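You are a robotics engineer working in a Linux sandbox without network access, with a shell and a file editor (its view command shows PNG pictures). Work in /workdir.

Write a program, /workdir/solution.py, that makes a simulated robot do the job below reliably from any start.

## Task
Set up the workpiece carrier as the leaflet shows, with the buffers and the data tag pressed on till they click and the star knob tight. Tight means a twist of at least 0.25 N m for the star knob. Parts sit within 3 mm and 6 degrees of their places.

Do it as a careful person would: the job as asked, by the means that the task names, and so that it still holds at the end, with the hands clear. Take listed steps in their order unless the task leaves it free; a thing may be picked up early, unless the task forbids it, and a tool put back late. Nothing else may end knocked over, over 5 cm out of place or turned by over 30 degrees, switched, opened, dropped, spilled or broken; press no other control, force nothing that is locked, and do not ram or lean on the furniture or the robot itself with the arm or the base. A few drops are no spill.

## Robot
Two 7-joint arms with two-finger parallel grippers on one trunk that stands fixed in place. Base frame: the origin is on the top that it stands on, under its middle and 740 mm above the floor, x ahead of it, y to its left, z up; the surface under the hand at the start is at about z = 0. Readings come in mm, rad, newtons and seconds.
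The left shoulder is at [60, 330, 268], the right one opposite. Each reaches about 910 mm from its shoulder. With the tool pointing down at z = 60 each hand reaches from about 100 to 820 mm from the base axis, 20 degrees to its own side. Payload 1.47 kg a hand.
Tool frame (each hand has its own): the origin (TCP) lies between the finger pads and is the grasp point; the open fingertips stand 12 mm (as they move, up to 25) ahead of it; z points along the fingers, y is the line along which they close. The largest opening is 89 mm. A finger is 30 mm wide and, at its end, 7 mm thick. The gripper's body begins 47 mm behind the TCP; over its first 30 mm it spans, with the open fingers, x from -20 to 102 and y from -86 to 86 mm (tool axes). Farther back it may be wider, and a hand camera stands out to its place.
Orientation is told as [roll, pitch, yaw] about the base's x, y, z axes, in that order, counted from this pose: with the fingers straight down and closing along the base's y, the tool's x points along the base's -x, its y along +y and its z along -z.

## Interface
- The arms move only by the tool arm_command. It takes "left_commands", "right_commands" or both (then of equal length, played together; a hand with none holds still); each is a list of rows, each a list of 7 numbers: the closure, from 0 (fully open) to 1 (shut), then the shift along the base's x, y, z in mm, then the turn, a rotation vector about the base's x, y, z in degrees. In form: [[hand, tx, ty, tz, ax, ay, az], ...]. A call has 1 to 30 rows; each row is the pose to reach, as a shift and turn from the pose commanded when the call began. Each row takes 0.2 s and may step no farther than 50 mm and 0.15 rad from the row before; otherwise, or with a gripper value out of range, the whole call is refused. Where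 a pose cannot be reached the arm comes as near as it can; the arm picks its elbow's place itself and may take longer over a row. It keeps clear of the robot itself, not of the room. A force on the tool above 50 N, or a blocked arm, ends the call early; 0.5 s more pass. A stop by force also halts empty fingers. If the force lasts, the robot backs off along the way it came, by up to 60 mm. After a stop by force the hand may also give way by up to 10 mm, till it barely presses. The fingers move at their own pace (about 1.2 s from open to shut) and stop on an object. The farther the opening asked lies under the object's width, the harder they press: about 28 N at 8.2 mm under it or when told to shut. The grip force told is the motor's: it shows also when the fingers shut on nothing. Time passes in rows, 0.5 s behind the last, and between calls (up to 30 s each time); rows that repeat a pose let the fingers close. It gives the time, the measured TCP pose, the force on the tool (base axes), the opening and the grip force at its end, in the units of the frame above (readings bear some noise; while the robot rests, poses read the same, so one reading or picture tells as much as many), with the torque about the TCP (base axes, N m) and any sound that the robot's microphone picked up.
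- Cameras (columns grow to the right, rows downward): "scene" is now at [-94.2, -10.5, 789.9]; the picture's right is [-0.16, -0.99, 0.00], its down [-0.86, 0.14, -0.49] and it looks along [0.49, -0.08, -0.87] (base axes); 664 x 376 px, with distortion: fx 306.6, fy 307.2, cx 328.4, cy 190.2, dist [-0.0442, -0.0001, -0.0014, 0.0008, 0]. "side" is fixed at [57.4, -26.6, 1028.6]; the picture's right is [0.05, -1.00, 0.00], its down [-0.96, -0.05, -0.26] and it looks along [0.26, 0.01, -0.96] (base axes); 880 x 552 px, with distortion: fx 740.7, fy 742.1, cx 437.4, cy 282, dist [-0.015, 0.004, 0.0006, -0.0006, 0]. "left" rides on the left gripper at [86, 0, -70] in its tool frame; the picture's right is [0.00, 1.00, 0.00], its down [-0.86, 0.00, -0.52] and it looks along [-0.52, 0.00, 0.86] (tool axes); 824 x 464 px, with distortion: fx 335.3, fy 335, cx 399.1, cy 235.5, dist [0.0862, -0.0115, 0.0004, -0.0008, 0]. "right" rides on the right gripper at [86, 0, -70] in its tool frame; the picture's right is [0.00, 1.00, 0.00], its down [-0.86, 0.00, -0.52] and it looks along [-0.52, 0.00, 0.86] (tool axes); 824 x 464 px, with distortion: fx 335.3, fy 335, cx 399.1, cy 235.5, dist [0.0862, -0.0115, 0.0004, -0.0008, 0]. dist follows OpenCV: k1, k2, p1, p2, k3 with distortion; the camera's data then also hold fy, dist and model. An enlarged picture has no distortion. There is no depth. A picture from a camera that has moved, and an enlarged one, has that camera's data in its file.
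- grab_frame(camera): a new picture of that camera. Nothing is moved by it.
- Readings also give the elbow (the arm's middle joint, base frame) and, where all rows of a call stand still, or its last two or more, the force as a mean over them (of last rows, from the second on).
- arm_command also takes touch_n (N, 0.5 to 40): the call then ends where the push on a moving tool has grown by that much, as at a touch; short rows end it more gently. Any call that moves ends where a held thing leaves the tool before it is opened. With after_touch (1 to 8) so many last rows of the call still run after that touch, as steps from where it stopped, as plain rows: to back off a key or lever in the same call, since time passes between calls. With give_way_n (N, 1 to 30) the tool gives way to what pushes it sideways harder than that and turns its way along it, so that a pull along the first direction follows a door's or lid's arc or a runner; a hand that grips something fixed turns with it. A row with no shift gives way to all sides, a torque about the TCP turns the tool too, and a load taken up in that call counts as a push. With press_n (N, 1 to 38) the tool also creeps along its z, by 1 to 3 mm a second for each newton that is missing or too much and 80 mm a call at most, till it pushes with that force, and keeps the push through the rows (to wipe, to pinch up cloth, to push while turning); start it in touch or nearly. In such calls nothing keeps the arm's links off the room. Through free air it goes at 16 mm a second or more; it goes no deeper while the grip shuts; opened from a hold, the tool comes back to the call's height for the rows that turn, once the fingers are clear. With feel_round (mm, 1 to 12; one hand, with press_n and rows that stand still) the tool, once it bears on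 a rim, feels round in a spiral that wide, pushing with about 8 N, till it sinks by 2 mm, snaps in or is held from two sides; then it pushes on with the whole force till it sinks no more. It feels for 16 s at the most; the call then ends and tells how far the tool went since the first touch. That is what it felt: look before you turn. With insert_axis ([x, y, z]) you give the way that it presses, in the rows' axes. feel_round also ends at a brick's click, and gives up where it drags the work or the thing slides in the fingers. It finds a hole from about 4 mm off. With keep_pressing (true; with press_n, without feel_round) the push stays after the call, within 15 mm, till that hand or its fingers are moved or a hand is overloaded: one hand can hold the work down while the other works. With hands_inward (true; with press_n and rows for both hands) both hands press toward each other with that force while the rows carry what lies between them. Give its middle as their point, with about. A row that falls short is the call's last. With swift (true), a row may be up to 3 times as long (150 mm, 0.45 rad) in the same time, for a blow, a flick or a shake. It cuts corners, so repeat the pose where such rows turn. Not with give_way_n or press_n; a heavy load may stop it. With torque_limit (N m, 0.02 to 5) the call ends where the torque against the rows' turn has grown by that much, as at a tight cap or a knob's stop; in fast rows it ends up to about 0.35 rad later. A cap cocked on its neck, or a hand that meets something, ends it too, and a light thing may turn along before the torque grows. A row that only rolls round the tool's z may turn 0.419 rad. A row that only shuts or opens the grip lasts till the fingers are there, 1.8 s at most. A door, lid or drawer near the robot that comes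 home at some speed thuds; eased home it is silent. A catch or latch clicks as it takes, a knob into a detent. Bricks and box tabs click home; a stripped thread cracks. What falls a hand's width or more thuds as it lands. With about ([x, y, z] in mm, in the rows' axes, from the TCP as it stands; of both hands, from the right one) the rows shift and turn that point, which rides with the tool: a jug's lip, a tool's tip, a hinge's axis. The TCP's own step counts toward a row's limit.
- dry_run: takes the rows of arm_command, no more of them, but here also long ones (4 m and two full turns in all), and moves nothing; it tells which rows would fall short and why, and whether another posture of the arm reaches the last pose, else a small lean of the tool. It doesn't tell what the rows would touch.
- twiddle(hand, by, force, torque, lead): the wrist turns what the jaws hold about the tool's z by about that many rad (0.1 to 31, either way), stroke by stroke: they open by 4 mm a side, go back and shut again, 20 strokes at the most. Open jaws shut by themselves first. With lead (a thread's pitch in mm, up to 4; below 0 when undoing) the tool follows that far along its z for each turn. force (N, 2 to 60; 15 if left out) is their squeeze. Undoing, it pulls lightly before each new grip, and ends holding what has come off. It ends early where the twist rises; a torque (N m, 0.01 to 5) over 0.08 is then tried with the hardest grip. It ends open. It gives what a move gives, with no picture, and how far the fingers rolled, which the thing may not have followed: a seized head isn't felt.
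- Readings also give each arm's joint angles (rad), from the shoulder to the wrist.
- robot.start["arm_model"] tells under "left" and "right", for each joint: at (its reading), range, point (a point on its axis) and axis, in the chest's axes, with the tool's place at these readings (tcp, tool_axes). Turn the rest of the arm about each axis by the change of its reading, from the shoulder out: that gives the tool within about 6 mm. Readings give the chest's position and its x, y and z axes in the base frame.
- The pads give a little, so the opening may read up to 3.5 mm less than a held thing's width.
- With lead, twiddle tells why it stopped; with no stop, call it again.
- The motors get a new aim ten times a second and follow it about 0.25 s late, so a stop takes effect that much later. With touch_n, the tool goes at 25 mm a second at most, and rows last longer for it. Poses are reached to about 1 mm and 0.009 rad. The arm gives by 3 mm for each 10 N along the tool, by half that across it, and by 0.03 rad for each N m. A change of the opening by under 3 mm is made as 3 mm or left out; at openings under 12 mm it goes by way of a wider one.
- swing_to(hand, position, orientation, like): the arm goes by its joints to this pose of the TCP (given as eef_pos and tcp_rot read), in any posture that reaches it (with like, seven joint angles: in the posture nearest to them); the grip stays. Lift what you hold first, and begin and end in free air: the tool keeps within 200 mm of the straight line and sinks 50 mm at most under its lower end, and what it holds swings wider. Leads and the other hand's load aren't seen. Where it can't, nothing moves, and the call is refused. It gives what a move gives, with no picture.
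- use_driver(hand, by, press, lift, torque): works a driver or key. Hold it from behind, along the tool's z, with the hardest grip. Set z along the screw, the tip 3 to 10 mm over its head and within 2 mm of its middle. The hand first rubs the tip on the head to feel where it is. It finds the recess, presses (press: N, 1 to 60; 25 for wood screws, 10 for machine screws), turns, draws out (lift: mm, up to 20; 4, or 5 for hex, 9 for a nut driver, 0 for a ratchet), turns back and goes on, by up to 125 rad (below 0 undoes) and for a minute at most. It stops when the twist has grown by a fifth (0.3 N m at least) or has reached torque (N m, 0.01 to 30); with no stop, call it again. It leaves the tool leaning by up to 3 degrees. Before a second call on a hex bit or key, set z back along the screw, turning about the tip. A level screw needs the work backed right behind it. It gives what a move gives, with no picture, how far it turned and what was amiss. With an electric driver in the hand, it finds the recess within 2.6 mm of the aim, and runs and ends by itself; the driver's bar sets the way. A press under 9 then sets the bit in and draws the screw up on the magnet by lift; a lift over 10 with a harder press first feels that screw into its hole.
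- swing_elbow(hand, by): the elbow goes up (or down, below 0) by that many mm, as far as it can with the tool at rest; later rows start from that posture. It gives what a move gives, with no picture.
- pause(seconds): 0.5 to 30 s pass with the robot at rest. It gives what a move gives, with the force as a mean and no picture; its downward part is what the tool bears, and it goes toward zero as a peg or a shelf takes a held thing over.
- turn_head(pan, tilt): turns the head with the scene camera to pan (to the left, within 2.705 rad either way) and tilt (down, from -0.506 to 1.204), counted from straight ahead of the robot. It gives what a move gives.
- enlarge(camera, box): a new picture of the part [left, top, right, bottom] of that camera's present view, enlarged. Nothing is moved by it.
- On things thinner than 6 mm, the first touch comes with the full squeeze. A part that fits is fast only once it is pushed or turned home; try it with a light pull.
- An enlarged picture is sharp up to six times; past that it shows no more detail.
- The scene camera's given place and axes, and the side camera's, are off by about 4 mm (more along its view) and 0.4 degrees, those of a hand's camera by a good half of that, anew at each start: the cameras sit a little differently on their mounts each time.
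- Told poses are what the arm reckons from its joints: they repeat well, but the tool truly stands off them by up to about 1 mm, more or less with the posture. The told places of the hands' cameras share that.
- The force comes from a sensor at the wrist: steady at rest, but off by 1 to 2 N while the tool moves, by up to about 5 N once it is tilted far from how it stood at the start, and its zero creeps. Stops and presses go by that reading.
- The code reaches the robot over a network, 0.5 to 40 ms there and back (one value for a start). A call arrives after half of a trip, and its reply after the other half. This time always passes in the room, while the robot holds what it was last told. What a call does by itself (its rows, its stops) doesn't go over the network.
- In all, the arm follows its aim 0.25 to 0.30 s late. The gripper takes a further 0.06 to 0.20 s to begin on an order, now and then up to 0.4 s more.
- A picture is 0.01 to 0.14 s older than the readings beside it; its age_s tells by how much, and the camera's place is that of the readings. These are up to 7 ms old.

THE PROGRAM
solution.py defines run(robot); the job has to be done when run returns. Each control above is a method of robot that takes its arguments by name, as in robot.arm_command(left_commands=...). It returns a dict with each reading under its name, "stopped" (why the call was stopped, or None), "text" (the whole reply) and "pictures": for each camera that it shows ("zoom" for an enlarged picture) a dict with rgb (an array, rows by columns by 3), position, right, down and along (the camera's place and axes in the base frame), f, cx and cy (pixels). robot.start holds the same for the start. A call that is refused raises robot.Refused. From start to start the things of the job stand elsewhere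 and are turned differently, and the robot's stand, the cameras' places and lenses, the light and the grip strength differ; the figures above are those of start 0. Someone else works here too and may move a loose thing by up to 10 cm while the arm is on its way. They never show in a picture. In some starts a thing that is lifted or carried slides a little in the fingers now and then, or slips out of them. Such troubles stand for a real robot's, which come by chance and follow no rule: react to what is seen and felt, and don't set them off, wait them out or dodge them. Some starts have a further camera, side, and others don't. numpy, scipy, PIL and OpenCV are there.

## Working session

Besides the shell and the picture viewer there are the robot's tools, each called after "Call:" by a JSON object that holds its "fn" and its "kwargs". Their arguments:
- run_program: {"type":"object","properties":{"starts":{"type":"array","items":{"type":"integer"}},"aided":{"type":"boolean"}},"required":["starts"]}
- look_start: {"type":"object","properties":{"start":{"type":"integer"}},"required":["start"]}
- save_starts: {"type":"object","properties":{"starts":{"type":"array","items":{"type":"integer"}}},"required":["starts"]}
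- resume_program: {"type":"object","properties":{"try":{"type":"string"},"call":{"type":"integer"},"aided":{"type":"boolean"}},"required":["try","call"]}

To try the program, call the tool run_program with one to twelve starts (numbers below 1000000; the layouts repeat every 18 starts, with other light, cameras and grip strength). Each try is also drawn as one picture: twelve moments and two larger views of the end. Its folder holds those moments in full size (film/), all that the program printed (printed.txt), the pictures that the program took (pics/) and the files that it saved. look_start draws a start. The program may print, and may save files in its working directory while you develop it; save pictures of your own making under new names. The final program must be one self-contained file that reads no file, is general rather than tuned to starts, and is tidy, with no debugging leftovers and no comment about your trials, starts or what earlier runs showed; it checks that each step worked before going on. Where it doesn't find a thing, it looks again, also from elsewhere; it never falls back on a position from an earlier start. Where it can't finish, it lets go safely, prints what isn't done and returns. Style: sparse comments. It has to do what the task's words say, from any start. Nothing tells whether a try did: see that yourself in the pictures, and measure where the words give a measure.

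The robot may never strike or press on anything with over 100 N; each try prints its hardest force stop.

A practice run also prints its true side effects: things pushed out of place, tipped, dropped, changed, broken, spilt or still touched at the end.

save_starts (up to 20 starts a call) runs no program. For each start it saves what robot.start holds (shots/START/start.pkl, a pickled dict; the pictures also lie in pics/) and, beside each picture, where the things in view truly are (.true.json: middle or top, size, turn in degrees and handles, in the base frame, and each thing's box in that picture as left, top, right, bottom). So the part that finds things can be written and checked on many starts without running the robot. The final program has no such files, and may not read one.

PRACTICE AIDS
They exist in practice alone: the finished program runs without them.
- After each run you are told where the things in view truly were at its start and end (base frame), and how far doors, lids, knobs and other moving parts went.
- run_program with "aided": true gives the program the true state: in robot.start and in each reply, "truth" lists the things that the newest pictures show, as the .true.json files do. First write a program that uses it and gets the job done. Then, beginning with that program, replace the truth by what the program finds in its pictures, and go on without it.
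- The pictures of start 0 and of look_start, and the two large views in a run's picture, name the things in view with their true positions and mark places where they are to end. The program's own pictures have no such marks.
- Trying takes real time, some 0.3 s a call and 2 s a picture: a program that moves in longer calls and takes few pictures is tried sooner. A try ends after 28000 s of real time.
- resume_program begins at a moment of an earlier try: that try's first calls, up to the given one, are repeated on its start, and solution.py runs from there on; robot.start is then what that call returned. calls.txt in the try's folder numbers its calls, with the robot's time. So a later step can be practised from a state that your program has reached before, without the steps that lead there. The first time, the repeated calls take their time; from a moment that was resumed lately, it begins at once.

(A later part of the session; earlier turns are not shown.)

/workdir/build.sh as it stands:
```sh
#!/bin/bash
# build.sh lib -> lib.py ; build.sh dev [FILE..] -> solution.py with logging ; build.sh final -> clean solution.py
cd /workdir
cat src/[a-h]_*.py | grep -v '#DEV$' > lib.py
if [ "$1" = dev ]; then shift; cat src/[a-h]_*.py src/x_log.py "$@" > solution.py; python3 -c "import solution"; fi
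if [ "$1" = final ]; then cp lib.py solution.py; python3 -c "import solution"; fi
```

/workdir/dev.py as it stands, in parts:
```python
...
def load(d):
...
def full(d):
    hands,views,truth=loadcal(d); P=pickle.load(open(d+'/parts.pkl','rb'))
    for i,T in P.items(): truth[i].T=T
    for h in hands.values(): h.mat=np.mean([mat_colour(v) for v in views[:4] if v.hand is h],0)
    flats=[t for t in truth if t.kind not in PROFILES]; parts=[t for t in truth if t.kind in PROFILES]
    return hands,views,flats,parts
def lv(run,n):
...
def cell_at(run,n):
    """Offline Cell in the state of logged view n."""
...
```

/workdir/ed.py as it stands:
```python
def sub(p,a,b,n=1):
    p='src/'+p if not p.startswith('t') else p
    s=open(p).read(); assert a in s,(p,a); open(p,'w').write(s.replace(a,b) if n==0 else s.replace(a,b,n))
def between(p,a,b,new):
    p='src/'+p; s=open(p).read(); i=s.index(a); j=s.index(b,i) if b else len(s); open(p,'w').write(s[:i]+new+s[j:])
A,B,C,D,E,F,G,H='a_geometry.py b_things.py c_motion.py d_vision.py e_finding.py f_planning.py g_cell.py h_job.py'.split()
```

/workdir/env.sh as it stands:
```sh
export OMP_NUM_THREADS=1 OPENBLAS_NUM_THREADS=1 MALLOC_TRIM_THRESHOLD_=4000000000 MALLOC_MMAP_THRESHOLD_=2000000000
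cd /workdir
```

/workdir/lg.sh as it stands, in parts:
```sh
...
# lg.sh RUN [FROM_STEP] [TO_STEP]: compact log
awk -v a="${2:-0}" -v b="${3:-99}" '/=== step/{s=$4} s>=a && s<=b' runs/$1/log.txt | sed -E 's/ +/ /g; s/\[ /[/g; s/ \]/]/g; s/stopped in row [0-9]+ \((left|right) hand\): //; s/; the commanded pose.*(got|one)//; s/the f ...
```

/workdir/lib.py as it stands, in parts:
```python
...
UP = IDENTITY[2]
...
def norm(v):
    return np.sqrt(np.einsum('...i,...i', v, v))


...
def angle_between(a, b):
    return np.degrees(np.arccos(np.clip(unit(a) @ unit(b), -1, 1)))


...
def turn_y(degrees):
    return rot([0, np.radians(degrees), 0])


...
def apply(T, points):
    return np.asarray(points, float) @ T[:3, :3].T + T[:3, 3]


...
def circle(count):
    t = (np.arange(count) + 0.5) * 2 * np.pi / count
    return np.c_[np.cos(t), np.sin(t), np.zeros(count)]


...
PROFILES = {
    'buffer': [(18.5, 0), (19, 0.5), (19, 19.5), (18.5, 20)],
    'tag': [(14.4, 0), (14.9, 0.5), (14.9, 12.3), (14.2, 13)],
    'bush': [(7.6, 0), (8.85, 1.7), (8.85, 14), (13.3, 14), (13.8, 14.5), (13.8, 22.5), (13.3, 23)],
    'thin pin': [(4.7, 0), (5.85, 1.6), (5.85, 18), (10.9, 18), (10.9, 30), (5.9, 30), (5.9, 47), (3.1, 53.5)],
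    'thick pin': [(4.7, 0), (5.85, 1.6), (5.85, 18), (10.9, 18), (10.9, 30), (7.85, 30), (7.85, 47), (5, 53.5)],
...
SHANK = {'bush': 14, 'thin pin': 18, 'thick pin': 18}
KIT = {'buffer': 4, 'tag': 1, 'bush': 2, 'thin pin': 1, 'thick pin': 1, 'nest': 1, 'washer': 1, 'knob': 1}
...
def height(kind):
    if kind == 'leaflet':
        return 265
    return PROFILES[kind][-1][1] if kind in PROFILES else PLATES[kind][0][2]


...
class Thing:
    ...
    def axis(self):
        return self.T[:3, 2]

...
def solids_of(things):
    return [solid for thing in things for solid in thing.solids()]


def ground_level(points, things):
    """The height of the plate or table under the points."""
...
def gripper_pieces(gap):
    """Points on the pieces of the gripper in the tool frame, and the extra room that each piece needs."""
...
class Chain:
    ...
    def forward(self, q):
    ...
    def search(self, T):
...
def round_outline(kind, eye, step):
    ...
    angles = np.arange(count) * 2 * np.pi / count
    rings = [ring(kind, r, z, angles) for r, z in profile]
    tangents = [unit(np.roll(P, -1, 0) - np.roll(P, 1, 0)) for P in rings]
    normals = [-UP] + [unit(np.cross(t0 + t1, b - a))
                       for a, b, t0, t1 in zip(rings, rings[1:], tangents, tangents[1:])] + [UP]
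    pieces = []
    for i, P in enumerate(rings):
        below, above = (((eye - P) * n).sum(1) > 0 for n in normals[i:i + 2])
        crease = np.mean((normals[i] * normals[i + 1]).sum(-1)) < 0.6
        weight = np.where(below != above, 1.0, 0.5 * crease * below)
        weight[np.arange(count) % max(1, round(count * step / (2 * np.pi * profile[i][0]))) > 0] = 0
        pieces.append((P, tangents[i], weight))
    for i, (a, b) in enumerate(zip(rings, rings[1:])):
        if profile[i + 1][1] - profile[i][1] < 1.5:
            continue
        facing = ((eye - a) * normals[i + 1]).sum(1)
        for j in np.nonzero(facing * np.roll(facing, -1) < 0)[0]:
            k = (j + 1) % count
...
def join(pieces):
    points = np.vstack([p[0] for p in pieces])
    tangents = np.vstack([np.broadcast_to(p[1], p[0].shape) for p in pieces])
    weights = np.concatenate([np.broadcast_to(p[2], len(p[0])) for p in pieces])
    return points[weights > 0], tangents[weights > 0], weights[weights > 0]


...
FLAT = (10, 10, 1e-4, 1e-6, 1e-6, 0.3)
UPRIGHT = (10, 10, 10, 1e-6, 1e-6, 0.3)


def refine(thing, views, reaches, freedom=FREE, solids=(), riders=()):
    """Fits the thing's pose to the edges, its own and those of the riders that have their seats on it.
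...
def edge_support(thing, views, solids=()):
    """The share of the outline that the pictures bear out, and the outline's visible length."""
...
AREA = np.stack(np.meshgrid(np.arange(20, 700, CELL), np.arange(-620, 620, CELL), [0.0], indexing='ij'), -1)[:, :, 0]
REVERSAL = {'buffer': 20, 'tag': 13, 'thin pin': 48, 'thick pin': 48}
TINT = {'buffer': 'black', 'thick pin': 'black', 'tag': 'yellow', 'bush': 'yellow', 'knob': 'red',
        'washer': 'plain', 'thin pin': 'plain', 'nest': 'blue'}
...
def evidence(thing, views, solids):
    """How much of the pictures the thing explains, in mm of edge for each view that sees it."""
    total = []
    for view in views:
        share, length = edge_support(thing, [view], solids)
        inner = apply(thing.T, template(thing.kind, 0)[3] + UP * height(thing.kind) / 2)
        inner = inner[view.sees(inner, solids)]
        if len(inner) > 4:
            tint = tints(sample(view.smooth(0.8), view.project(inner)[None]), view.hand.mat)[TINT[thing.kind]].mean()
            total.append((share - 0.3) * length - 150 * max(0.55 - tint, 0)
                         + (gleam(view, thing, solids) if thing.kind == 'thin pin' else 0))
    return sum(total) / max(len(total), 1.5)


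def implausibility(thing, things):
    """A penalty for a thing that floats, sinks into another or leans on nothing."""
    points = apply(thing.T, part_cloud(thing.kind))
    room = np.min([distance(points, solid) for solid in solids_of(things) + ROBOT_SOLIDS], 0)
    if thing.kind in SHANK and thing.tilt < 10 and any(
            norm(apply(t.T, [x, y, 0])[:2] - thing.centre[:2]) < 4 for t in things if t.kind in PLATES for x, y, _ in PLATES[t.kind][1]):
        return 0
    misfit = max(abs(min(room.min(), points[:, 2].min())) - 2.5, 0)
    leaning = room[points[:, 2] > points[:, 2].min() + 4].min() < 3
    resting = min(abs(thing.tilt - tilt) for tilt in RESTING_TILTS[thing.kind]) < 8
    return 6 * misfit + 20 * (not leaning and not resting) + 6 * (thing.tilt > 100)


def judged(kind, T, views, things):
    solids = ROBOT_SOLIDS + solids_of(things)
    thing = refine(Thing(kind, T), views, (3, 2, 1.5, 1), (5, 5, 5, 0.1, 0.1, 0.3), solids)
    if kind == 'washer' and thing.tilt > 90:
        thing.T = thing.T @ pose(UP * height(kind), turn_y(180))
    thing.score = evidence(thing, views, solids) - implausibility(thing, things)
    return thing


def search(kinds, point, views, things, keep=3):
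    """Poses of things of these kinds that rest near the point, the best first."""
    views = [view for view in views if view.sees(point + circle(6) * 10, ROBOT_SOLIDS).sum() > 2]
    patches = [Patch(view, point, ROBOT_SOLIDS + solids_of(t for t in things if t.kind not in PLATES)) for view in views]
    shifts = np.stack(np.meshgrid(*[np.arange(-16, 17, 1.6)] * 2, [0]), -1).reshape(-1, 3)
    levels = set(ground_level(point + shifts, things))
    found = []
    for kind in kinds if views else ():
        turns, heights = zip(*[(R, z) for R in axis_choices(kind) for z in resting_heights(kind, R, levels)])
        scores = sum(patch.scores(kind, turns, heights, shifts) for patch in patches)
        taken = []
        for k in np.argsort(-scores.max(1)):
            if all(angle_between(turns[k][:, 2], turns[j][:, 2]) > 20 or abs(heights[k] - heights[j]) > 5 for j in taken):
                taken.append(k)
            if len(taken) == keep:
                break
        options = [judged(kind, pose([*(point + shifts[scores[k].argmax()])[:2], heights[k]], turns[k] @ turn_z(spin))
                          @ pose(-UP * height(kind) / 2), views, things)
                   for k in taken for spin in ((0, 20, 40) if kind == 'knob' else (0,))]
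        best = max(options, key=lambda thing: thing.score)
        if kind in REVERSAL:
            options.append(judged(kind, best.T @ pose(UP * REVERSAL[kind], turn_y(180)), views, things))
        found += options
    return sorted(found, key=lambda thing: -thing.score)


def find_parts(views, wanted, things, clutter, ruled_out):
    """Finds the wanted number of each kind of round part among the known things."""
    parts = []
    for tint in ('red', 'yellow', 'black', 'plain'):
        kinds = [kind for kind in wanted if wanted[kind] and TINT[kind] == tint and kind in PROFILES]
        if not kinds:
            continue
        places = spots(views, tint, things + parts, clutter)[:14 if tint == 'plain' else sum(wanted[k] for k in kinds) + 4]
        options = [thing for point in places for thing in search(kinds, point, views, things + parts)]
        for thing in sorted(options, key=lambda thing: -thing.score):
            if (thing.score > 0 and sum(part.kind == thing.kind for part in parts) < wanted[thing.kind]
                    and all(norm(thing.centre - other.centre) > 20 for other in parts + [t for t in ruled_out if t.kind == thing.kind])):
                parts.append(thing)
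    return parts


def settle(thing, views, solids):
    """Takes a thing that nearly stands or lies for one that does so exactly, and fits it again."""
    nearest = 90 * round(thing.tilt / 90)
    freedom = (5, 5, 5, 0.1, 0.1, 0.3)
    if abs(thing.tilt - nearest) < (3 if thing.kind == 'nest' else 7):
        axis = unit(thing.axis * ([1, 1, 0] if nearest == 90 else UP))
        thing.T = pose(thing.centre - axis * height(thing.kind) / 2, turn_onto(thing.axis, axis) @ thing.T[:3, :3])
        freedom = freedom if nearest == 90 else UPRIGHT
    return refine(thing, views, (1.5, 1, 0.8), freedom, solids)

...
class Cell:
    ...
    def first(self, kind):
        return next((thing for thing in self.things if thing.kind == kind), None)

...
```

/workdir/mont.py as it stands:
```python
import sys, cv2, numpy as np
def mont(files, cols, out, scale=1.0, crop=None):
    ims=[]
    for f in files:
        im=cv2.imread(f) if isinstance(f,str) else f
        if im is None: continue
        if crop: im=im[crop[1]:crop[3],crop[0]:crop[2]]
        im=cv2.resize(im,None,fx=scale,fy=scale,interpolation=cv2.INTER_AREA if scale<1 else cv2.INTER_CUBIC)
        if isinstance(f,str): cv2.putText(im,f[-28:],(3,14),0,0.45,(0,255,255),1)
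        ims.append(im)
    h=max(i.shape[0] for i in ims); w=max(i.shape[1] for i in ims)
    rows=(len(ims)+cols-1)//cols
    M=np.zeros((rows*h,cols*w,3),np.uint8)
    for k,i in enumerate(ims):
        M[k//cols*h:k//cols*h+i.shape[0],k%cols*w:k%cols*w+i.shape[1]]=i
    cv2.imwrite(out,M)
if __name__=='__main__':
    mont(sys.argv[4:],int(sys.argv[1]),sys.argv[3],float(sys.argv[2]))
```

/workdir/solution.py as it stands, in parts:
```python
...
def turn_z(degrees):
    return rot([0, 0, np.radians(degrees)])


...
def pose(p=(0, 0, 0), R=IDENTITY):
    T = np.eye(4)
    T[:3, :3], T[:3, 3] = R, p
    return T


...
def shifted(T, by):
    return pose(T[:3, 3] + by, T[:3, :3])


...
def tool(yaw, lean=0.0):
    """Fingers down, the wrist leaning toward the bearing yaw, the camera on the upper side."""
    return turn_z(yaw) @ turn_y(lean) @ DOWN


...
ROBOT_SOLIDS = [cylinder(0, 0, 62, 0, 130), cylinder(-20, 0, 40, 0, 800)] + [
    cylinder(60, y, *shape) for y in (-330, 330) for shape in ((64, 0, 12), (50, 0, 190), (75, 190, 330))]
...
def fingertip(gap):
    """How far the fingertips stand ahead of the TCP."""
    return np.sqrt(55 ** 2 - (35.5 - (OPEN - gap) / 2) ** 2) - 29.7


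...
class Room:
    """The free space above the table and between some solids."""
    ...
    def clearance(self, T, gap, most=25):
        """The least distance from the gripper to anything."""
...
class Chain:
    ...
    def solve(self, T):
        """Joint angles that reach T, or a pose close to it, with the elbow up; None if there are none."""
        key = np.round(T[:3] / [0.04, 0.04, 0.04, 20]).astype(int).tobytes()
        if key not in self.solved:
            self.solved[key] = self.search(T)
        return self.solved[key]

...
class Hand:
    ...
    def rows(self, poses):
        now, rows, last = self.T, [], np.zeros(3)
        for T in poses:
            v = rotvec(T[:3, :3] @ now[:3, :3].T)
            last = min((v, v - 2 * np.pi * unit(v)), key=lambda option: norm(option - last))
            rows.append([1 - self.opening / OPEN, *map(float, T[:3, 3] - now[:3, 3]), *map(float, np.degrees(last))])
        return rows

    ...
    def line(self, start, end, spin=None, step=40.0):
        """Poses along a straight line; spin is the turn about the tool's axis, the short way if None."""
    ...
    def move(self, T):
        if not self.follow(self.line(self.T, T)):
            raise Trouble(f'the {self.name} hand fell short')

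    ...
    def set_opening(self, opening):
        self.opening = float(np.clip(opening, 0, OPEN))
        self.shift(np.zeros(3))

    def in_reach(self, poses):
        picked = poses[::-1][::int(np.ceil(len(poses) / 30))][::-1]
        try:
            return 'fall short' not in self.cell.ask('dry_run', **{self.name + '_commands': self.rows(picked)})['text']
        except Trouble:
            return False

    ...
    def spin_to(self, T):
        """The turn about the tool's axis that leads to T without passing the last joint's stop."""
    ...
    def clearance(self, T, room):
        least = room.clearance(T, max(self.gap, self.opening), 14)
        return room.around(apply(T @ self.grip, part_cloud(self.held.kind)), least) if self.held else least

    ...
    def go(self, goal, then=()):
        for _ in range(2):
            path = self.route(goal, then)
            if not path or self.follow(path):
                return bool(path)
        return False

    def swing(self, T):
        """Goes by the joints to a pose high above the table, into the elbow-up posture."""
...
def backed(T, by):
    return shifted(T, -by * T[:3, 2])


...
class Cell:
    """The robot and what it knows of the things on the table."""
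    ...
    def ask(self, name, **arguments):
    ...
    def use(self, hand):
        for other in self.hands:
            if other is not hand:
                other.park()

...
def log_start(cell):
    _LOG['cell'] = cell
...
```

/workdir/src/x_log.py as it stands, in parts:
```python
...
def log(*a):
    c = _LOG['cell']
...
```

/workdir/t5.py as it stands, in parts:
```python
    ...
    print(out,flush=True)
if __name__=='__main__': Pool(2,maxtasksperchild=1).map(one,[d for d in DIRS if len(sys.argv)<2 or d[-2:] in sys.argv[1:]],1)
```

View /workdir/v/a.png

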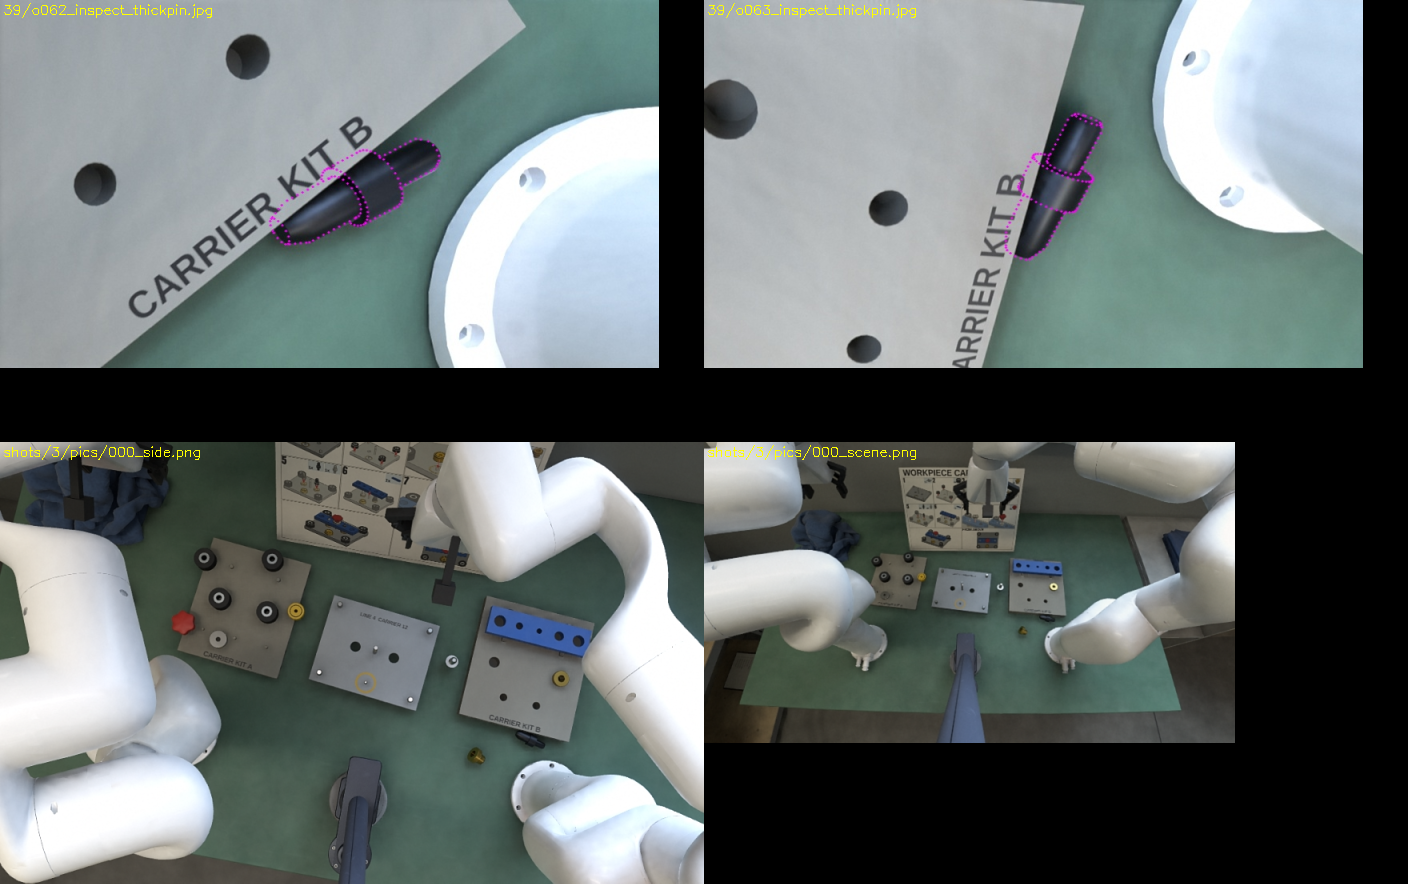

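```bash
cd /workdir && . ./env.sh && cp solution.py v/solution_012.py && cat > src/exp4.py <<'EOF'


def run(robot):
    import json
    cell = Cell(robot); log_start(cell)
    rng = np.random.default_rng(1); out = []
    room = Room(ROBOT_SOLIDS)
    for hand in cell.hands:
        hand.move(pose([min(hand.T[0, 3], 400), hand.T[1, 3], 380], hand.T[:3, :3]))
    for hand in cell.hands:
        hand.swing(pose([300, 470 * hand.side, 340], tool(180 + 30 * hand.side)))
    for hand in cell.hands:
        cell.use(hand)
        hand.opening = 0
        hand.go(pose([300, -150, 250], tool(180 - 50 * hand.side))); hand.set_opening(0)
        n = 0
        while n < 330:
            r, b = rng.uniform(80, 125), rng.uniform(0, 45)
            tip = np.array([60, -330, rng.uniform(5, 20)]) + turn_z(b)[:, 0] * r
            R = tool(b + rng.uniform(-30, 100), rng.uniform(15, 60)) @ turn_z(rng.uniform(0, 360))
            T = pose(tip - R[:, 2] * fingertip(0), R)
            if hand.chain.solve(T) is None or room.clearance(T, 0) < -4:
                continue
            n += 1
            over = shifted(backed(T, 60), np.array([60, 40, 100]))
            poses = hand.line(hand.T, over, hand.spin_to(over))[::-2][::-1] + [backed(T, 60), backed(T, 30), T]
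            try:
                text = cell.ask('dry_run', **{hand.name + '_commands': hand.rows(poses)})['text']
            except Trouble as e:
                text = str(e)
            out.append(dict(hand=hand.name, T=T.tolist(), rows=len(poses), text=text))
    json.dump(out, open('dry.json', 'w'))
EOF
./build.sh dev src/exp4.py && echo ok
```

```text
ok
```

Call:
{"fn": "run_program", "kwargs": {"starts": [39]}}

```text
start 39: the program ran to its end; ended at 47 s after 672 calls; force stops 0; side effects: none; picture: runs/013_start39/film.png
truly, at the start (base frame, mm): carrier plate middle [259.0, 15.0, 39.0], turned -97.0 degrees; brass bush middle [107.0, -197.0, 12.0], turned -19.0 degrees; thin locating pin middle [265.0, -123.0, 27.0], turned 160.0 degrees; brass bush middle [269.0, -318.0, 22.0], turned -95.0 degrees; thick locating pin middle [153.0, -286.0, 11.0], turned -16.0 degrees; nest plate middle [343.0, -264.0, 38.0], turned -95.0 degrees; thick washer middle [233.0, 297.0, 16.0], turned -7.0 degrees; corner buffer middle [373.0, 349.0, 22.0], turned 16.0 degrees; corner buffer middle [393.0, 227.0, 22.0], turned 157.0 degrees; corner buffer middle [306.0, 308.0, 22.0], turned 84.0 degrees; corner buffer middle [296.0, 218.0, 22.0], turned 84.0 degrees; star knob middle [250.0, 361.0, 26.0], turned -16.0 degrees; data tag middle [307.0, 168.0, 19.0], turned -170.0 degrees; leaflet middle [535.0, 20.0, 133.0], turned -90.0 degrees; buffer board middle [301.0, 263.0, 9.0], turned -96.0 degrees; pin board middle [278.0, -259.0, 15.0], turned -95.0 degrees
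truly, at the end (base frame, mm): carrier plate middle [259.0, 15.0, 39.0], turned -97.0 degrees; brass bush middle [107.0, -197.0, 12.0], turned -19.0 degrees; thin locating pin middle [265.0, -123.0, 27.0], turned 160.0 degrees; brass bush middle [269.0, -318.0, 22.0], turned -95.0 degrees; thick locating pin middle [153.0, -286.0, 11.0], turned -16.0 degrees; nest plate middle [343.0, -264.0, 38.0], turned -95.0 degrees; thick washer middle [233.0, 297.0, 16.0], turned -7.0 degrees; corner buffer middle [373.0, 349.0, 22.0], turned 16.0 degrees; corner buffer middle [393.0, 227.0, 22.0], turned 157.0 degrees; corner buffer middle [306.0, 308.0, 22.0], turned 84.0 degrees; corner buffer middle [296.0, 218.0, 22.0], turned 84.0 degrees; star knob middle [250.0, 361.0, 26.0], turned -16.0 degrees; data tag middle [307.0, 168.0, 19.0], turned -170.0 degrees; pin board middle [278.0, -259.0, 15.0], turned -95.0 degrees; leaflet middle [535.0, 20.0, 133.0], turned -90.0 degrees; orange wiper middle [252.0, 557.0, 19.0], its own corners [[153.0, 536.0, 26.0], [165.0, 613.0, 1.0], [351.0, 656.0, 1.0], [223.0, 513.0, 10.0]], 28% lying open
```

```bash
cd /workdir && . ./env.sh && cp v/solution_012.py solution.py && cat > t18.py <<'EOF'
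from dev import *
import collections
D=json.load(open('runs/013_start39/dry.json'))
c=collections.Counter(re.sub(r'[-\d.]+','#',d['text'])[:330] for d in D)
for k,v in c.most_common(12): print(v,k)
for d in D[:3]: print(d['rows'],d['text'])
room=Room(ROBOT_SOLIDS)
for h in ('left','right'):
    rows=[(room.clearance(np.array(d['T']),0),'fall short' not in d['text']) for d in D if d['hand']==h]
    rows=np.array(rows)
    for lo in range(-4,28,4):
        m=(rows[:,0]>=lo)&(rows[:,0]<lo+4); print(h,lo,m.sum(),rows[m,1].sum())
EOF
timeout 300 python3 t18.py
```

```text
485 every row is in reach
28 right hand would fall short: row # (row #: the arm would meet the robot's body; short by # mm and # rad; no clear posture reaches the last pose from here; it does with the tool turned by [#, #, #] rad about the base axes)
26 left hand would fall short: row # (row #: the arm would meet the robot's body; short by # mm and # rad; no clear posture reaches the last pose from here)
22 right hand would fall short: row # (row #: the arm would meet the robot's body; short by # mm and # rad; no clear posture reaches the last pose from here)
20 left hand would fall short: row # (row #: the arm would meet the robot's body; short by # mm and # rad; no clear posture reaches the last pose from here; it does with the tool turned by [#, #, #] rad about the base axes)
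14 left hand would fall short: row #, #, # (row #: the arm would meet the other arm; short by # mm and # rad; no clear posture reaches the last pose from here; it does with the tool turned by [#, #, #] rad about the base axes)
9 left hand would fall short: row #, # (row #: the arm would meet the robot's body; short by # mm and # rad; no clear posture reaches the last pose from here)
8 left hand would fall short: row #, #, # (row #: the arm would meet the other arm; short by # mm and # rad; no clear posture reaches the last pose from here)
7 left hand would fall short: row #, #, # (row #: the arm would meet the other arm; short by # mm and # rad; another posture of the arm reaches the last pose)
4 right hand would fall short: row #, # (row #: the arm would meet the robot's body; short by # mm and # rad; no clear posture reaches the last pose from here)
3 left hand would fall short: row #, # (row #: the arm is stretched; short by # mm and # rad; another posture of the arm reaches the last pose)
3 left hand would fall short: row #, #, #, #, #, # (row #: the arm would meet the other arm; short by # mm and # rad; no clear posture reaches the last pose from here; it does with the tool turned by [#, #, #] rad about the base axes)
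15 left hand would fall short: row 7, 8, 9, 10, 11, 12, 13, 14, 15 (row 7: the arm would meet the other arm; short by 8.0 mm and 0.122 rad; no clear posture reaches the last pose from here; it does with the tool turned by [-0.454, 0.105, -0.227] rad about the base axes)
14 every row is in reach
10 left hand would fall short: row 10 (row 10: the arm would meet the robot's body; short by 9.0 mm and 0.0 rad; no clear posture reaches the last pose from here; it does with the tool turned by [-0.244, -0.017, 0.087] rad about the base axes)
left -4 111 61.0
left 0 94 61.0
left 4 62 46.0
left 8 48 34.0
left 12 15 14.0
left 16 0 0.0
left 20 0 0.0
left 24 0 0.0
right -4 113 87.0
right 0 90 72.0
right 4 79 66.0
right 8 38 34.0
right 12 10 10.0
right 16 0 0.0
right 20 0 0.0
right 24 0 0.0
```

```bash
cd /workdir && . ./env.sh && cat > t18.py <<'EOF'
from dev import *
D=json.load(open('runs/013_start39/dry.json'))
rows=[]
for d in D:
    T=np.array(d['T']); ok='fall short' not in d['text']; body="robot's body" in d['text']
    if not ok and not body: continue
    f=[]
    for pts,m in gripper_pieces(0):
        P=apply(T,pts); f.append(np.hypot(P[:,0]-60,P[:,1]+330).min())
    m=re.search(r'short by ([\d.]+)',d['text'])
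    rows.append([ok,d['hand']=='left',*f,np.hypot(T[0,3]-60,T[1,3]+330),float(m.group(1)) if m else 0,apply(T,[0,0,fingertip(0)])[2]])
rows=np.array(rows); ok=rows[:,0]>0
np.set_printoptions(precision=0)
print('ok min',rows[ok,2:].min(0)); print('ok p5',np.percentile(rows[ok,2:],5,axis=0))
print('bad max',rows[~ok,2:].max(0)); print('bad median',np.median(rows[~ok,2:],0))
import matplotlib; matplotlib.use('Agg'); import matplotlib.pyplot as plt
fig,ax=plt.subplots(2,3,figsize=(15,9))
for a,(i,j) in zip(ax.ravel(),[(2,6),(2,11),(5,6),(6,8),(7,6),(9,6)]):
    a.scatter(rows[:,i],rows[:,j],c=np.where(ok,'g','r'),s=10); a.set_xlabel(i); a.set_ylabel(j)
plt.savefig('v/a.png')
EOF
timeout 300 python3 t18.py
```

```text
ok min [69. 78. 80. 70. 67. 49. 90. 95.  0.  5.]
ok p5 [ 75.  84.  86.  80.  83.  67. 113. 101.   0.   7.]
bad max [111. 117. 123. 128. 133. 183. 191. 134. 121.  20.]
bad median [ 76.  83.  83.  77.  84. 122. 121.  98.  15.  12.]Traceback (most recent call last):
  File "/workdir/t18.py", line 16, in <module>
    import matplotlib; matplotlib.use('Agg'); import matplotlib.pyplot as plt
    ^^^^^^^^^^^^^^^^^
ModuleNotFoundError: No module named 'matplotlib'
```

```bash
cd /workdir && . ./env.sh && python3 - <<'EOF'
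s=open('t18.py').read(); s=s[:s.index('import matplotlib')]
s+='''
ims=[]
for i,j in [(2,11),(2,4),(4,5),(5,6),(9,4),(7,6)]:
    im=np.full((450,450,3),255,np.uint8); x,y=rows[:,i],rows[:,j]
    for a,b,o,l in zip(x,y,ok,rows[:,1]): cv2.circle(im,(int(20+410*(a-x.min())/np.ptp(x)),int(430-410*(b-y.min())/np.ptp(y))),3,(0,160,0) if o else (0,0,255) if not l else (255,0,255),-1)
    cv2.putText(im,'x%d %.0f..%.0f y%d %.0f..%.0f'%(i,x.min(),x.max(),j,y.min(),y.max()),(5,14),0,0.5,(0,0,0)); ims.append(im)
cv2.imwrite('v/a.png',np.vstack([np.hstack(ims[:3]),np.hstack(ims[3:])]))
'''
open('t18.py','w').write(s)
EOF
timeout 300 python3 t18.py >/dev/null
```

```text
(no output)
```

View /workdir/v/a.png

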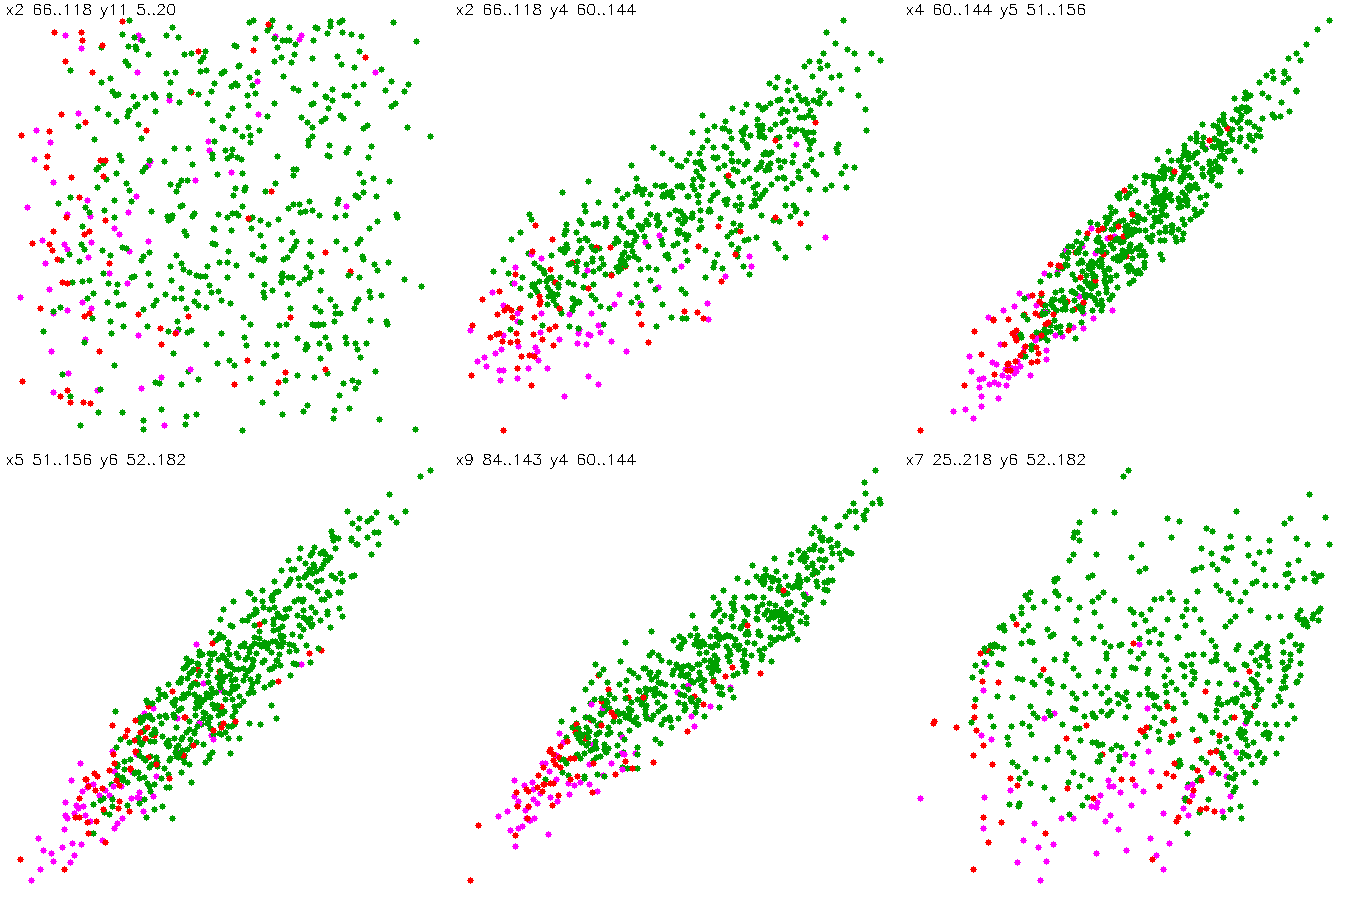

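```bash
cd /workdir && . ./env.sh
cat > t19.py <<'EOF'
from dev import *
for run in ('012_start68','012_start47','012_start49','012_start58'):
    c=cell_at(run,10); out=[]
    for f in sorted(glob.glob('runs/%s/v*.pkl'%run)):
        s=pickle.load(open(f,'rb')); h=c.hands[s['hand']=='right']; q=h.chain.solve(s['T'])
        e=np.array(s['reply'][h.name+'_elbow'])
        if q is None: out.append('?'); continue
        P=h.chain.forward(q)[1]; Q=h.chain.forward(np.array(s['reply'][h.name+'_joint angles']))[1]
        out.append('%s%d'%(h.name[0],norm(P[3]-Q[3])))
    print(run,' '.join(out))
print(e,Q)
EOF
timeout 500 python3 t19.py
```

```text
012_start68 l6 l84 r2 r82 l123 l41 r128 r55 l40 l98 l17 l2 l4 l1 l3 l33 l20 l19 l14 l17 l17 l15 l7 l23 l3 l44 l43 r80 r79 l14 l73 l7 l3 l6 l2 l2 l88 l56 l29 l10 l14 l4 l5 r13 r5 r2 r45 r52 r32 r2 r5 r11 l102 l88 r28 r2 l96 l176 l112 l127 r228 r249 r39 r41 r15 r12 r4 r63 r212 r38 r72 r34 r30 l70 l59 r264 r249 l30 l16 l108 l125 r93 r40 l35 l56 r273 r367 r80 r106 r163 r319 r439 r188 r279 r175 r137 r10 r15 r110 r126 r80 r43 r34 r142 r19 r274 r299 r353 r377 r137 r144 r107 r121 r221 r135 r131 l20 l42 l16 l36 l40 l188 l1 r66 l41 l41 r296 r279 l89 l63 r28 r118 r118 r120 r152 r159 l145 l166 r511 r466 l3 l2 r2 r1 l19 l0
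012_start47 l3 l81 r2 r81 l157 l68 r175 r57 l6 l16 l13 l24 l22 l10 l14 l100 l57 l30 l48 l46 l36 l34 l21 l1 l2 l14 l9 l8 l9 l27 l5 l130 l35 l40 l52 l54 l51 l16 r69 r16 r11 r11 r0 r6 r22 r1 r3 r2 r2 r27 r21 r6 r8 r13 r10 r103 r126 r0 r139 r58 r19 r24 r97 r1 r134 r61 r70 r23 r138 r62 r32 r33 r81 r148 r226 r43 r41 l26 l19 l29 l8 l17 l48 l5 r21 r153 r168 r174 l90 l75 r119 r148 r153 r0 r39 r180 r246
012_start49 l2 l82 r1 r83 l131 l54 r141 r44 l33 l17 l18 l40 l46 l44 l45 l16 l14 l0 l22 l15 l16 l17 l12 l1 l7 l42 l39 l36 l37 l15 l76 l47 l52 l47 r82 r71 l18 l11 l11 l0 l9 l8 l7 l12 l6 l7 l39 l36 l17 l19 r30 r20 r21 r25 r32 r14 r1 r6 r2 r12 r55 r38 r9 r2 r3 r0 r1 r2 r1 r3 r0 r3 r2 r1 r13 r9 r1 r0 r6 r2 r7 r16 r1 r18 r20 r23 r262 r267 r25 r127 r4 r42 r16 r4 r137 r11 r67 r32 r66 r29 r29 r48 r34 r2 r10 r61 r41 r3 r8 r52 r22 r1 r72 r29 r19 r59 r83 r55 r80 r70 r4
012_start58 l2 l81 r2 r82 l117 l33 r111 r34 l13 l0 l5 l35 l30 l27 l27 l25 l0 l1 l7 l11 l12 l13 l30 l10 l1 l30 l31 l51 l52 l216 l52 l38 l35 l13 l11 l9 l54 l151 l6 l24 l37 l49 l51 r81 r90 r27 r104 r233 r149 r231 r224 r153 r64 r218 r158 r53 r106 r156 r104 r70 r6 r18 r85 r18 r21 r0 r73 r79 r167 r178 r403 r293 r105 r296 r146 r193 r198 r9 r156 r191 r35 r38 l60 l23 l52 l23 l28 l51 l58 l3 l7 l19
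[ 43. 320. 565.] [[ 60.1  330.1  267.7 ]
 [ 60.1  330.1  267.7 ]
 [ 13.21 362.09 555.22]
 [ 42.96 319.92 564.77]
 [235.51  72.13 407.17]
 [235.51  72.13 407.17]
 [281.93  14.42 308.66]]
```

```bash
cd /workdir && . ./env.sh && cat > bench.py <<'EOF'
"""bench.py PART N: replays logged inspections; prints best score, margin over a different pose, distance from the logged result."""
from dev import *
def cases(pattern):
    for d in sorted(glob.glob(pattern)):
        run=d[5:]
        if not os.path.exists(d+'/log.txt'): continue
        for l in open(d+'/log.txt'):
            m=re.match(r'\s*([\d.]+) inspect ([a-z ]+?) \[([-\d. ]+)\] \[(\d+), (\d+)\]',l)
            if m and m.group(2)!='nest': yield run,m.group(2),np.array(m.group(3).split(),float),int(m.group(4)),int(m.group(5))
if __name__=='__main__':
    part,n=int(sys.argv[1]),int(sys.argv[2]); only=sys.argv[3:] 
    for i,(run,kind,c,a,b) in enumerate(cases('runs/01[0-9]_*')):
        if i%n!=part or only and kind not in only: continue
        try: vs=[lv(run,a),lv(run,b)]
        except Exception as e: continue
        w=min((t for t in vs[0].things if t.kind==kind),key=lambda t:norm(t.centre-c)); others=[t for t in vs[0].things if t is not w]
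        t0=time.time()
        if hasattr(lib,'identify'): opts=identify(w,vs,others)
        else: opts=sorted(search([k for k in KIT if TINT[k]==TINT[kind]],w.centre,vs,others,4)+[judged(kind,w.T,vs,others)],key=lambda o:-o.score)
        o=opts[0]; sym=kind=='washer'
        rival=next((r for r in opts if r.kind!=o.kind or angle_between(r.axis,o.axis)>25 or norm(r.centre-o.centre)>5),None)
        try:
            ref=min((t for t in lv(run,b+1).things if t.kind==kind),key=lambda t:norm(t.centre-o.centre)); e=(norm(ref.centre-o.centre),angle_between(ref.axis,o.axis))
        except Exception: e=(-1,-1)
        print(run,a,kind.replace(' ',''),o.kind.replace(' ',''),round(o.tilt),round(o.score),round(o.score-rival.score) if rival else 999,rival and round(rival.tilt),round(e[0],1),round(e[1]),round(time.time()-t0,1),flush=True)
EOF
./build.sh lib; (timeout 560 python3 bench.py 0 2 > v/b0_0.txt &  timeout 560 python3 bench.py 1 2 > v/b0_1.txt; wait); cat v/b0_?.txt | wc -l; cat v/b0_?.txt | awk '$6<45 || $7<20 || $9>2 || $10>8' | sort | head -70
```

```text
216
011_start29 24 buffer buffer 39 130 18 141 0.0 0 1.3
011_start40 67 thinpin thinpin 90 96 14 90 0.0 0 1.8
011_start40 74 thinpin thinpin 90 96 14 91 0.1 0 1.6
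011_start40 81 thinpin thinpin 90 94 12 90 0.1 0 1.3
011_start44 26 buffer buffer 24 106 15 155 0.1 0 2.1
011_start44 9 buffer buffer 0 111 19 178 0.3 0 1.6
011_start46 14 buffer buffer 28 120 19 152 0.0 0 2.0
011_start46 19 buffer buffer 27 87 14 152 0.1 0 2.1
011_start46 24 buffer buffer 27 127 15 152 0.0 0 2.1
011_start46 31 buffer buffer 1 113 19 178 0.2 1 1.7
011_start50 24 buffer buffer 28 130 18 152 0.0 0 1.7
011_start51 19 buffer buffer 1 114 19 179 0.1 1 1.3
011_start51 31 buffer buffer 25 120 17 154 0.0 0 1.7
011_start51 57 thinpin thinpin 90 95 11 90 0.0 0 1.4
011_start51 72 washer washer 41 44 54 89 0.1 0 1.2
012_start36 23 buffer buffer 24 71 11 156 0.1 0 1.5
012_start36 77 washer washer 7 19 27 19 2.9 25 1.4
012_start36 87 washer washer 78 -4 4 79 21.0 3 1.5
012_start36 9 buffer buffer 0 78 14 177 0.5 0 1.2
012_start36 93 washer thinpin 85 13 7 97 -1 -1 1.3
012_start45 61 thinpin thinpin 90 83 17 90 0.0 0 1.5
012_start45 64 thinpin thinpin 90 77 11 90 50.4 0 1.6
012_start45 66 thinpin thinpin 90 77 18 90 49.6 0 1.8
012_start45 68 thinpin thinpin 88 41 29 89 0.2 5 1.3
012_start45 83 washer washer 1 41 41 19 0.1 1 1.5
012_start47 30 buffer buffer 39 132 18 141 0.0 0 1.5
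012_start47 40 tag tag 90 67 1 90 0.0 0 1.2
012_start49 100 thickpin thickpin 91 104 75 91 51.0 0 1.8
012_start49 102 thickpin thickpin 90 91 59 90 49.4 0 1.6
012_start49 104 thickpin thickpin 90 68 43 92 50.4 0 1.6
012_start49 106 thickpin thickpin 90 89 58 90 50.2 0 1.5
012_start49 108 thickpin thickpin 90 72 43 96 50.5 0 2.0
012_start49 110 thickpin thickpin 91 102 73 89 49.9 0 1.6
012_start49 112 thickpin thickpin 91 70 26 90 48.9 0 1.2
012_start49 114 thickpin thickpin 90 73 45 91 50.6 0 1.4
012_start49 116 thickpin thickpin 91 103 69 91 50.2 0 1.5
012_start49 118 thickpin thickpin 90 100 66 91 49.7 0 1.2
012_start49 30 buffer buffer 34 137 17 146 0.0 0 2.1
012_start49 64 thinpin thinpin 90 89 12 90 49.9 0 1.3
012_start49 66 thinpin thinpin 90 89 18 90 49.8 0 1.4
012_start49 68 thinpin thinpin 90 97 17 90 50.8 0 1.3
012_start49 70 thinpin thinpin 91 96 15 91 50.8 0 1.3
012_start49 72 thinpin thinpin 90 100 20 90 50.2 0 1.3
012_start49 74 thinpin thinpin 90 104 18 90 50.2 0 1.3
012_start49 76 thinpin thinpin 90 88 14 91 50.6 0 1.3
012_start49 78 thinpin thinpin 90 80 14 90 50.1 0 1.4
012_start49 80 thinpin thinpin 91 84 13 90 50.1 0 1.4
012_start49 82 thinpin thinpin 90 87 13 91 49.7 0 1.3
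012_start49 92 thickpin thickpin 92 81 54 87 49.8 1 1.4
012_start49 94 thickpin thickpin 91 70 44 89 51.2 0 1.4
012_start49 96 thickpin thickpin 90 109 72 91 50.8 0 1.3
012_start49 98 thickpin thickpin 91 104 74 91 50.6 0 1.5
012_start58 30 buffer buffer 24 134 18 156 0.0 0 1.9
012_start58 63 thinpin thinpin 89 61 11 90 0.9 1 1.4
012_start58 66 thinpin thinpin 91 76 12 90 0.1 0 1.4
012_start58 71 thickpin thickpin 90 97 76 90 100.4 0 1.6
012_start64 21 buffer buffer 28 128 17 152 0.0 0 2.2
012_start64 28 buffer buffer 26 130 17 153 0.0 0 1.9
012_start68 135 knob knob 57 -37 2 63 24.8 104 2.1
012_start68 145 knob knob 51 -27 11 45 -1 -1 1.7
012_start68 23 buffer buffer 1 113 19 178 0.3 1 2.1
012_start68 30 buffer buffer 28 139 19 152 0.0 0 1.8
012_start68 57 bush bush 83 -45 3 65 3.8 8 1.6
012_start68 78 bush bush 7 -46 11 67 10.7 90 1.6
```

```bash
cd /workdir && . ./env.sh && cp -r src v/src_012 && python3 - <<'EOF'
from ed import *
sub(D,"""        crease = np.mean((normals[i] * normals[i + 1]).sum(-1)) < 0.6
""","""        beside_face = any(np.abs(n[..., 2]).min() > 0.99 for n in normals[i:i + 2])
        crease = np.mean((normals[i] * normals[i + 1]).sum(-1)) < (0.8 if beside_face else 0.6)
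""")
sub(D,"""UPRIGHT = (10, 10, 10, 1e-6, 1e-6, 0.3)
""","""UPRIGHT = (10, 10, 10, 1e-6, 1e-6, 0.3)
CAMERA_PLAY = (0.3, 0.3, 0.3, 1e-6, 1e-6, 1e-6)
""")
sub(E,"""        share, length = edge_support(thing, [view], solids)
        inner =""","""        share, length = edge_support(refine(Thing(thing.kind, thing.T), [view], (1.5,), CAMERA_PLAY, solids), [view], solids)
        inner =""")
sub(E,"""    if thing.kind in SHANK and thing.tilt < 10 and any(""","""    if thing.kind in SHANK and abs(thing.axis[2]) > 0.98 and thing.T[2, 3] > 3 and any(""")
sub(E,"""        return 0
    misfit""","""        return 6 * (thing.tilt > 100)
    misfit""")
sub(E,"""    levels = set(ground_level(point + shifts, things))
""","""    levels = {*ground_level(point + shifts, things),
              *(t.T[2, 3] + height(t.kind) for t in things if t.kind in PROFILES and t.tilt < 5 and norm((t.centre - point)[:2]) < 20)}
""")
sub(E,"""        best = max(options, key=lambda thing: thing.score)
        if kind in REVERSAL:
            options.append(judged(kind, best.T @ pose(UP * REVERSAL[kind], turn_y(180)), views, things))
        found += options
    return sorted(found, key=lambda thing: -thing.score)
""","""        for _ in range(3 * (kind in REVERSAL)):
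            best = ranked(options)[0]
            options.append(judged(kind, reversed_pose(best), views, things))
            if options[-1].score < best.score:
                break
        found += options
    return ranked(found)
""")
sub(E,"""def judged(""","""def ranked(things):
    return sorted(things, key=lambda thing: -thing.score)


def reversed_pose(thing):
    return thing.T @ pose(UP * REVERSAL[thing.kind], turn_y(180))


def judged(""")
sub(E,"""def find_parts(views, wanted, things, clutter, ruled_out):
    \"\"\"Finds the wanted number of each kind of round part among the known things.\"\"\"""","""def find_parts(views, wanted, things, clutter, ruled_out=(), remembered=()):
    \"\"\"Finds the wanted number of each kind of round part among the known things.\"\"\"""")
sub(E,"""        for thing in sorted(options, key=lambda thing: -thing.score):
""","""        for thing in ranked(options + [thing for thing in remembered if thing.kind in kinds]):
""")
sub(E,"""def settle(""","""def identify(thing, views, things, clutter=()):
    \"\"\"Explanations of what close views show at the thing's place, or else nearby; the best first.\"\"\"
    if thing.kind == 'nest':
        options = [refine(Thing('nest', thing.T @ pose(R=turn_z(turn) @ turn_y(tilt))), views, (8, 5, 3, 2, 1))
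                   for turn in (0, 180) for tilt in (0, -10, 10)]
        for option in options:
            option.score = 150 * (edge_support(option, views, solids_of(things))[0] - 0.25)
        return ranked(options)
    alike = [kind for kind in KIT if TINT[kind] == TINT[thing.kind]]
    options = ranked(search(alike, thing.centre, views, things, 4) + [judged(thing.kind, thing.T, views, things)])
    if options[0].score < DOUBTFUL:
        options = ranked(options + find_parts(views, {thing.kind: 1}, things, clutter))
    if norm(options[0].centre - thing.centre) > 8:
        options = ranked(options + search(alike, options[0].centre, views, things, 4))
    return options


def settle(""")
sub(E,"""REVERSAL = {""","""DOUBTFUL = 35
REVERSAL = {""")
EOF
./build.sh lib; (timeout 570 python3 bench.py 0 2 > v/b1_0.txt &  timeout 570 python3 bench.py 1 2 > v/b1_1.txt; wait); cat v/b1_?.txt | wc -l; cat > cmp.py <<'EOF'
import sys,glob,collections,numpy as np
def rd(t): return {tuple(l.split()[:2]):l.split() for f in glob.glob('v/%s_?.txt'%t) for l in open(f)}
a,b=rd(sys.argv[1]),rd(sys.argv[2]); S=collections.defaultdict(list)
for k in sorted(b):
    if k not in a: continue
    x,y=a[k],b[k]
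    if int(x[5])>20: S[x[2]].append([int(x[5]),int(y[5]),min(int(x[6]),99),min(int(y[6]),99)])
    if int(y[5])<45 or int(y[6])<10 or abs(float(x[8])-float(y[8]))>1 or abs(int(x[9])-int(y[9]))>5: print(*x[:10],'->',*y[3:])
for k,v in S.items(): v=np.array(v); print(k,len(v),'min',v.min(0),'p10',np.percentile(v,10,axis=0).round(),'median',np.median(v,0))
EOF
python3 cmp.py b0 b1
```

```text
216
011_start46 19 buffer buffer 27 87 14 152 0.1 0 -> buffer 27 117 2 154 0.1 0 2.1
012_start36 87 washer washer 78 -4 4 79 21.0 3 -> washer 77 21 10 79 1.0 4 5.8
012_start36 93 washer thinpin 85 13 7 97 -1 -1 -> washer 61 18 5 85 -1 -1 6.8
012_start47 40 tag tag 90 67 1 90 0.0 0 -> tag 90 82 0 90 0.1 180 2.0
012_start47 43 tag tag 2 135 89 174 0.2 2 -> tag 0 191 108 176 1.7 0 2.0
012_start49 84 thinpin thinpin 90 65 35 90 0.1 0 -> thinpin 91 82 11 90 5.2 178 3.6
012_start58 52 bush bush 179 83 73 7 0.2 1 -> bush 179 132 115 5 1.5 1 1.6
012_start68 135 knob knob 57 -37 2 63 24.8 104 -> knob 55 97 107 20 40.4 78 5.4
012_start68 145 knob knob 51 -27 11 45 -1 -1 -> knob 51 -27 10 45 -1 -1 6.2
012_start68 57 bush bush 83 -45 3 65 3.8 8 -> bush 65 -31 9 65 10.1 22 7.4
012_start68 78 bush bush 7 -46 11 67 10.7 90 -> bush 67 -43 9 84 22.8 34 6.5
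buffer 61 min [ 71 117  11   2] p10 [113. 149.  17.  18.] median [139. 174.  22.  23.]
tag 17 min [67 82  1  0] p10 [113. 138.  49.  49.] median [150. 188.  99.  99.]
bush 49 min [51 82 41 56] p10 [ 79. 110.  58.  74.] median [ 91. 122.  81.  99.]
thinpin 29 min [41 51 11 10] p10 [61. 73. 12. 11.] median [84. 88. 17. 17.]
thickpin 32 min [68 71 26 31] p10 [70. 78. 43. 64.] median [ 95.5 102.5  69.5  73.5]
washer 7 min [41 66 41 74] p10 [43. 72. 46. 75.] median [65. 93. 54. 99.]
knob 14 min [62 79 50 49] p10 [75. 84. 57. 58.] median [88.5 89.  79.  78. ]
```

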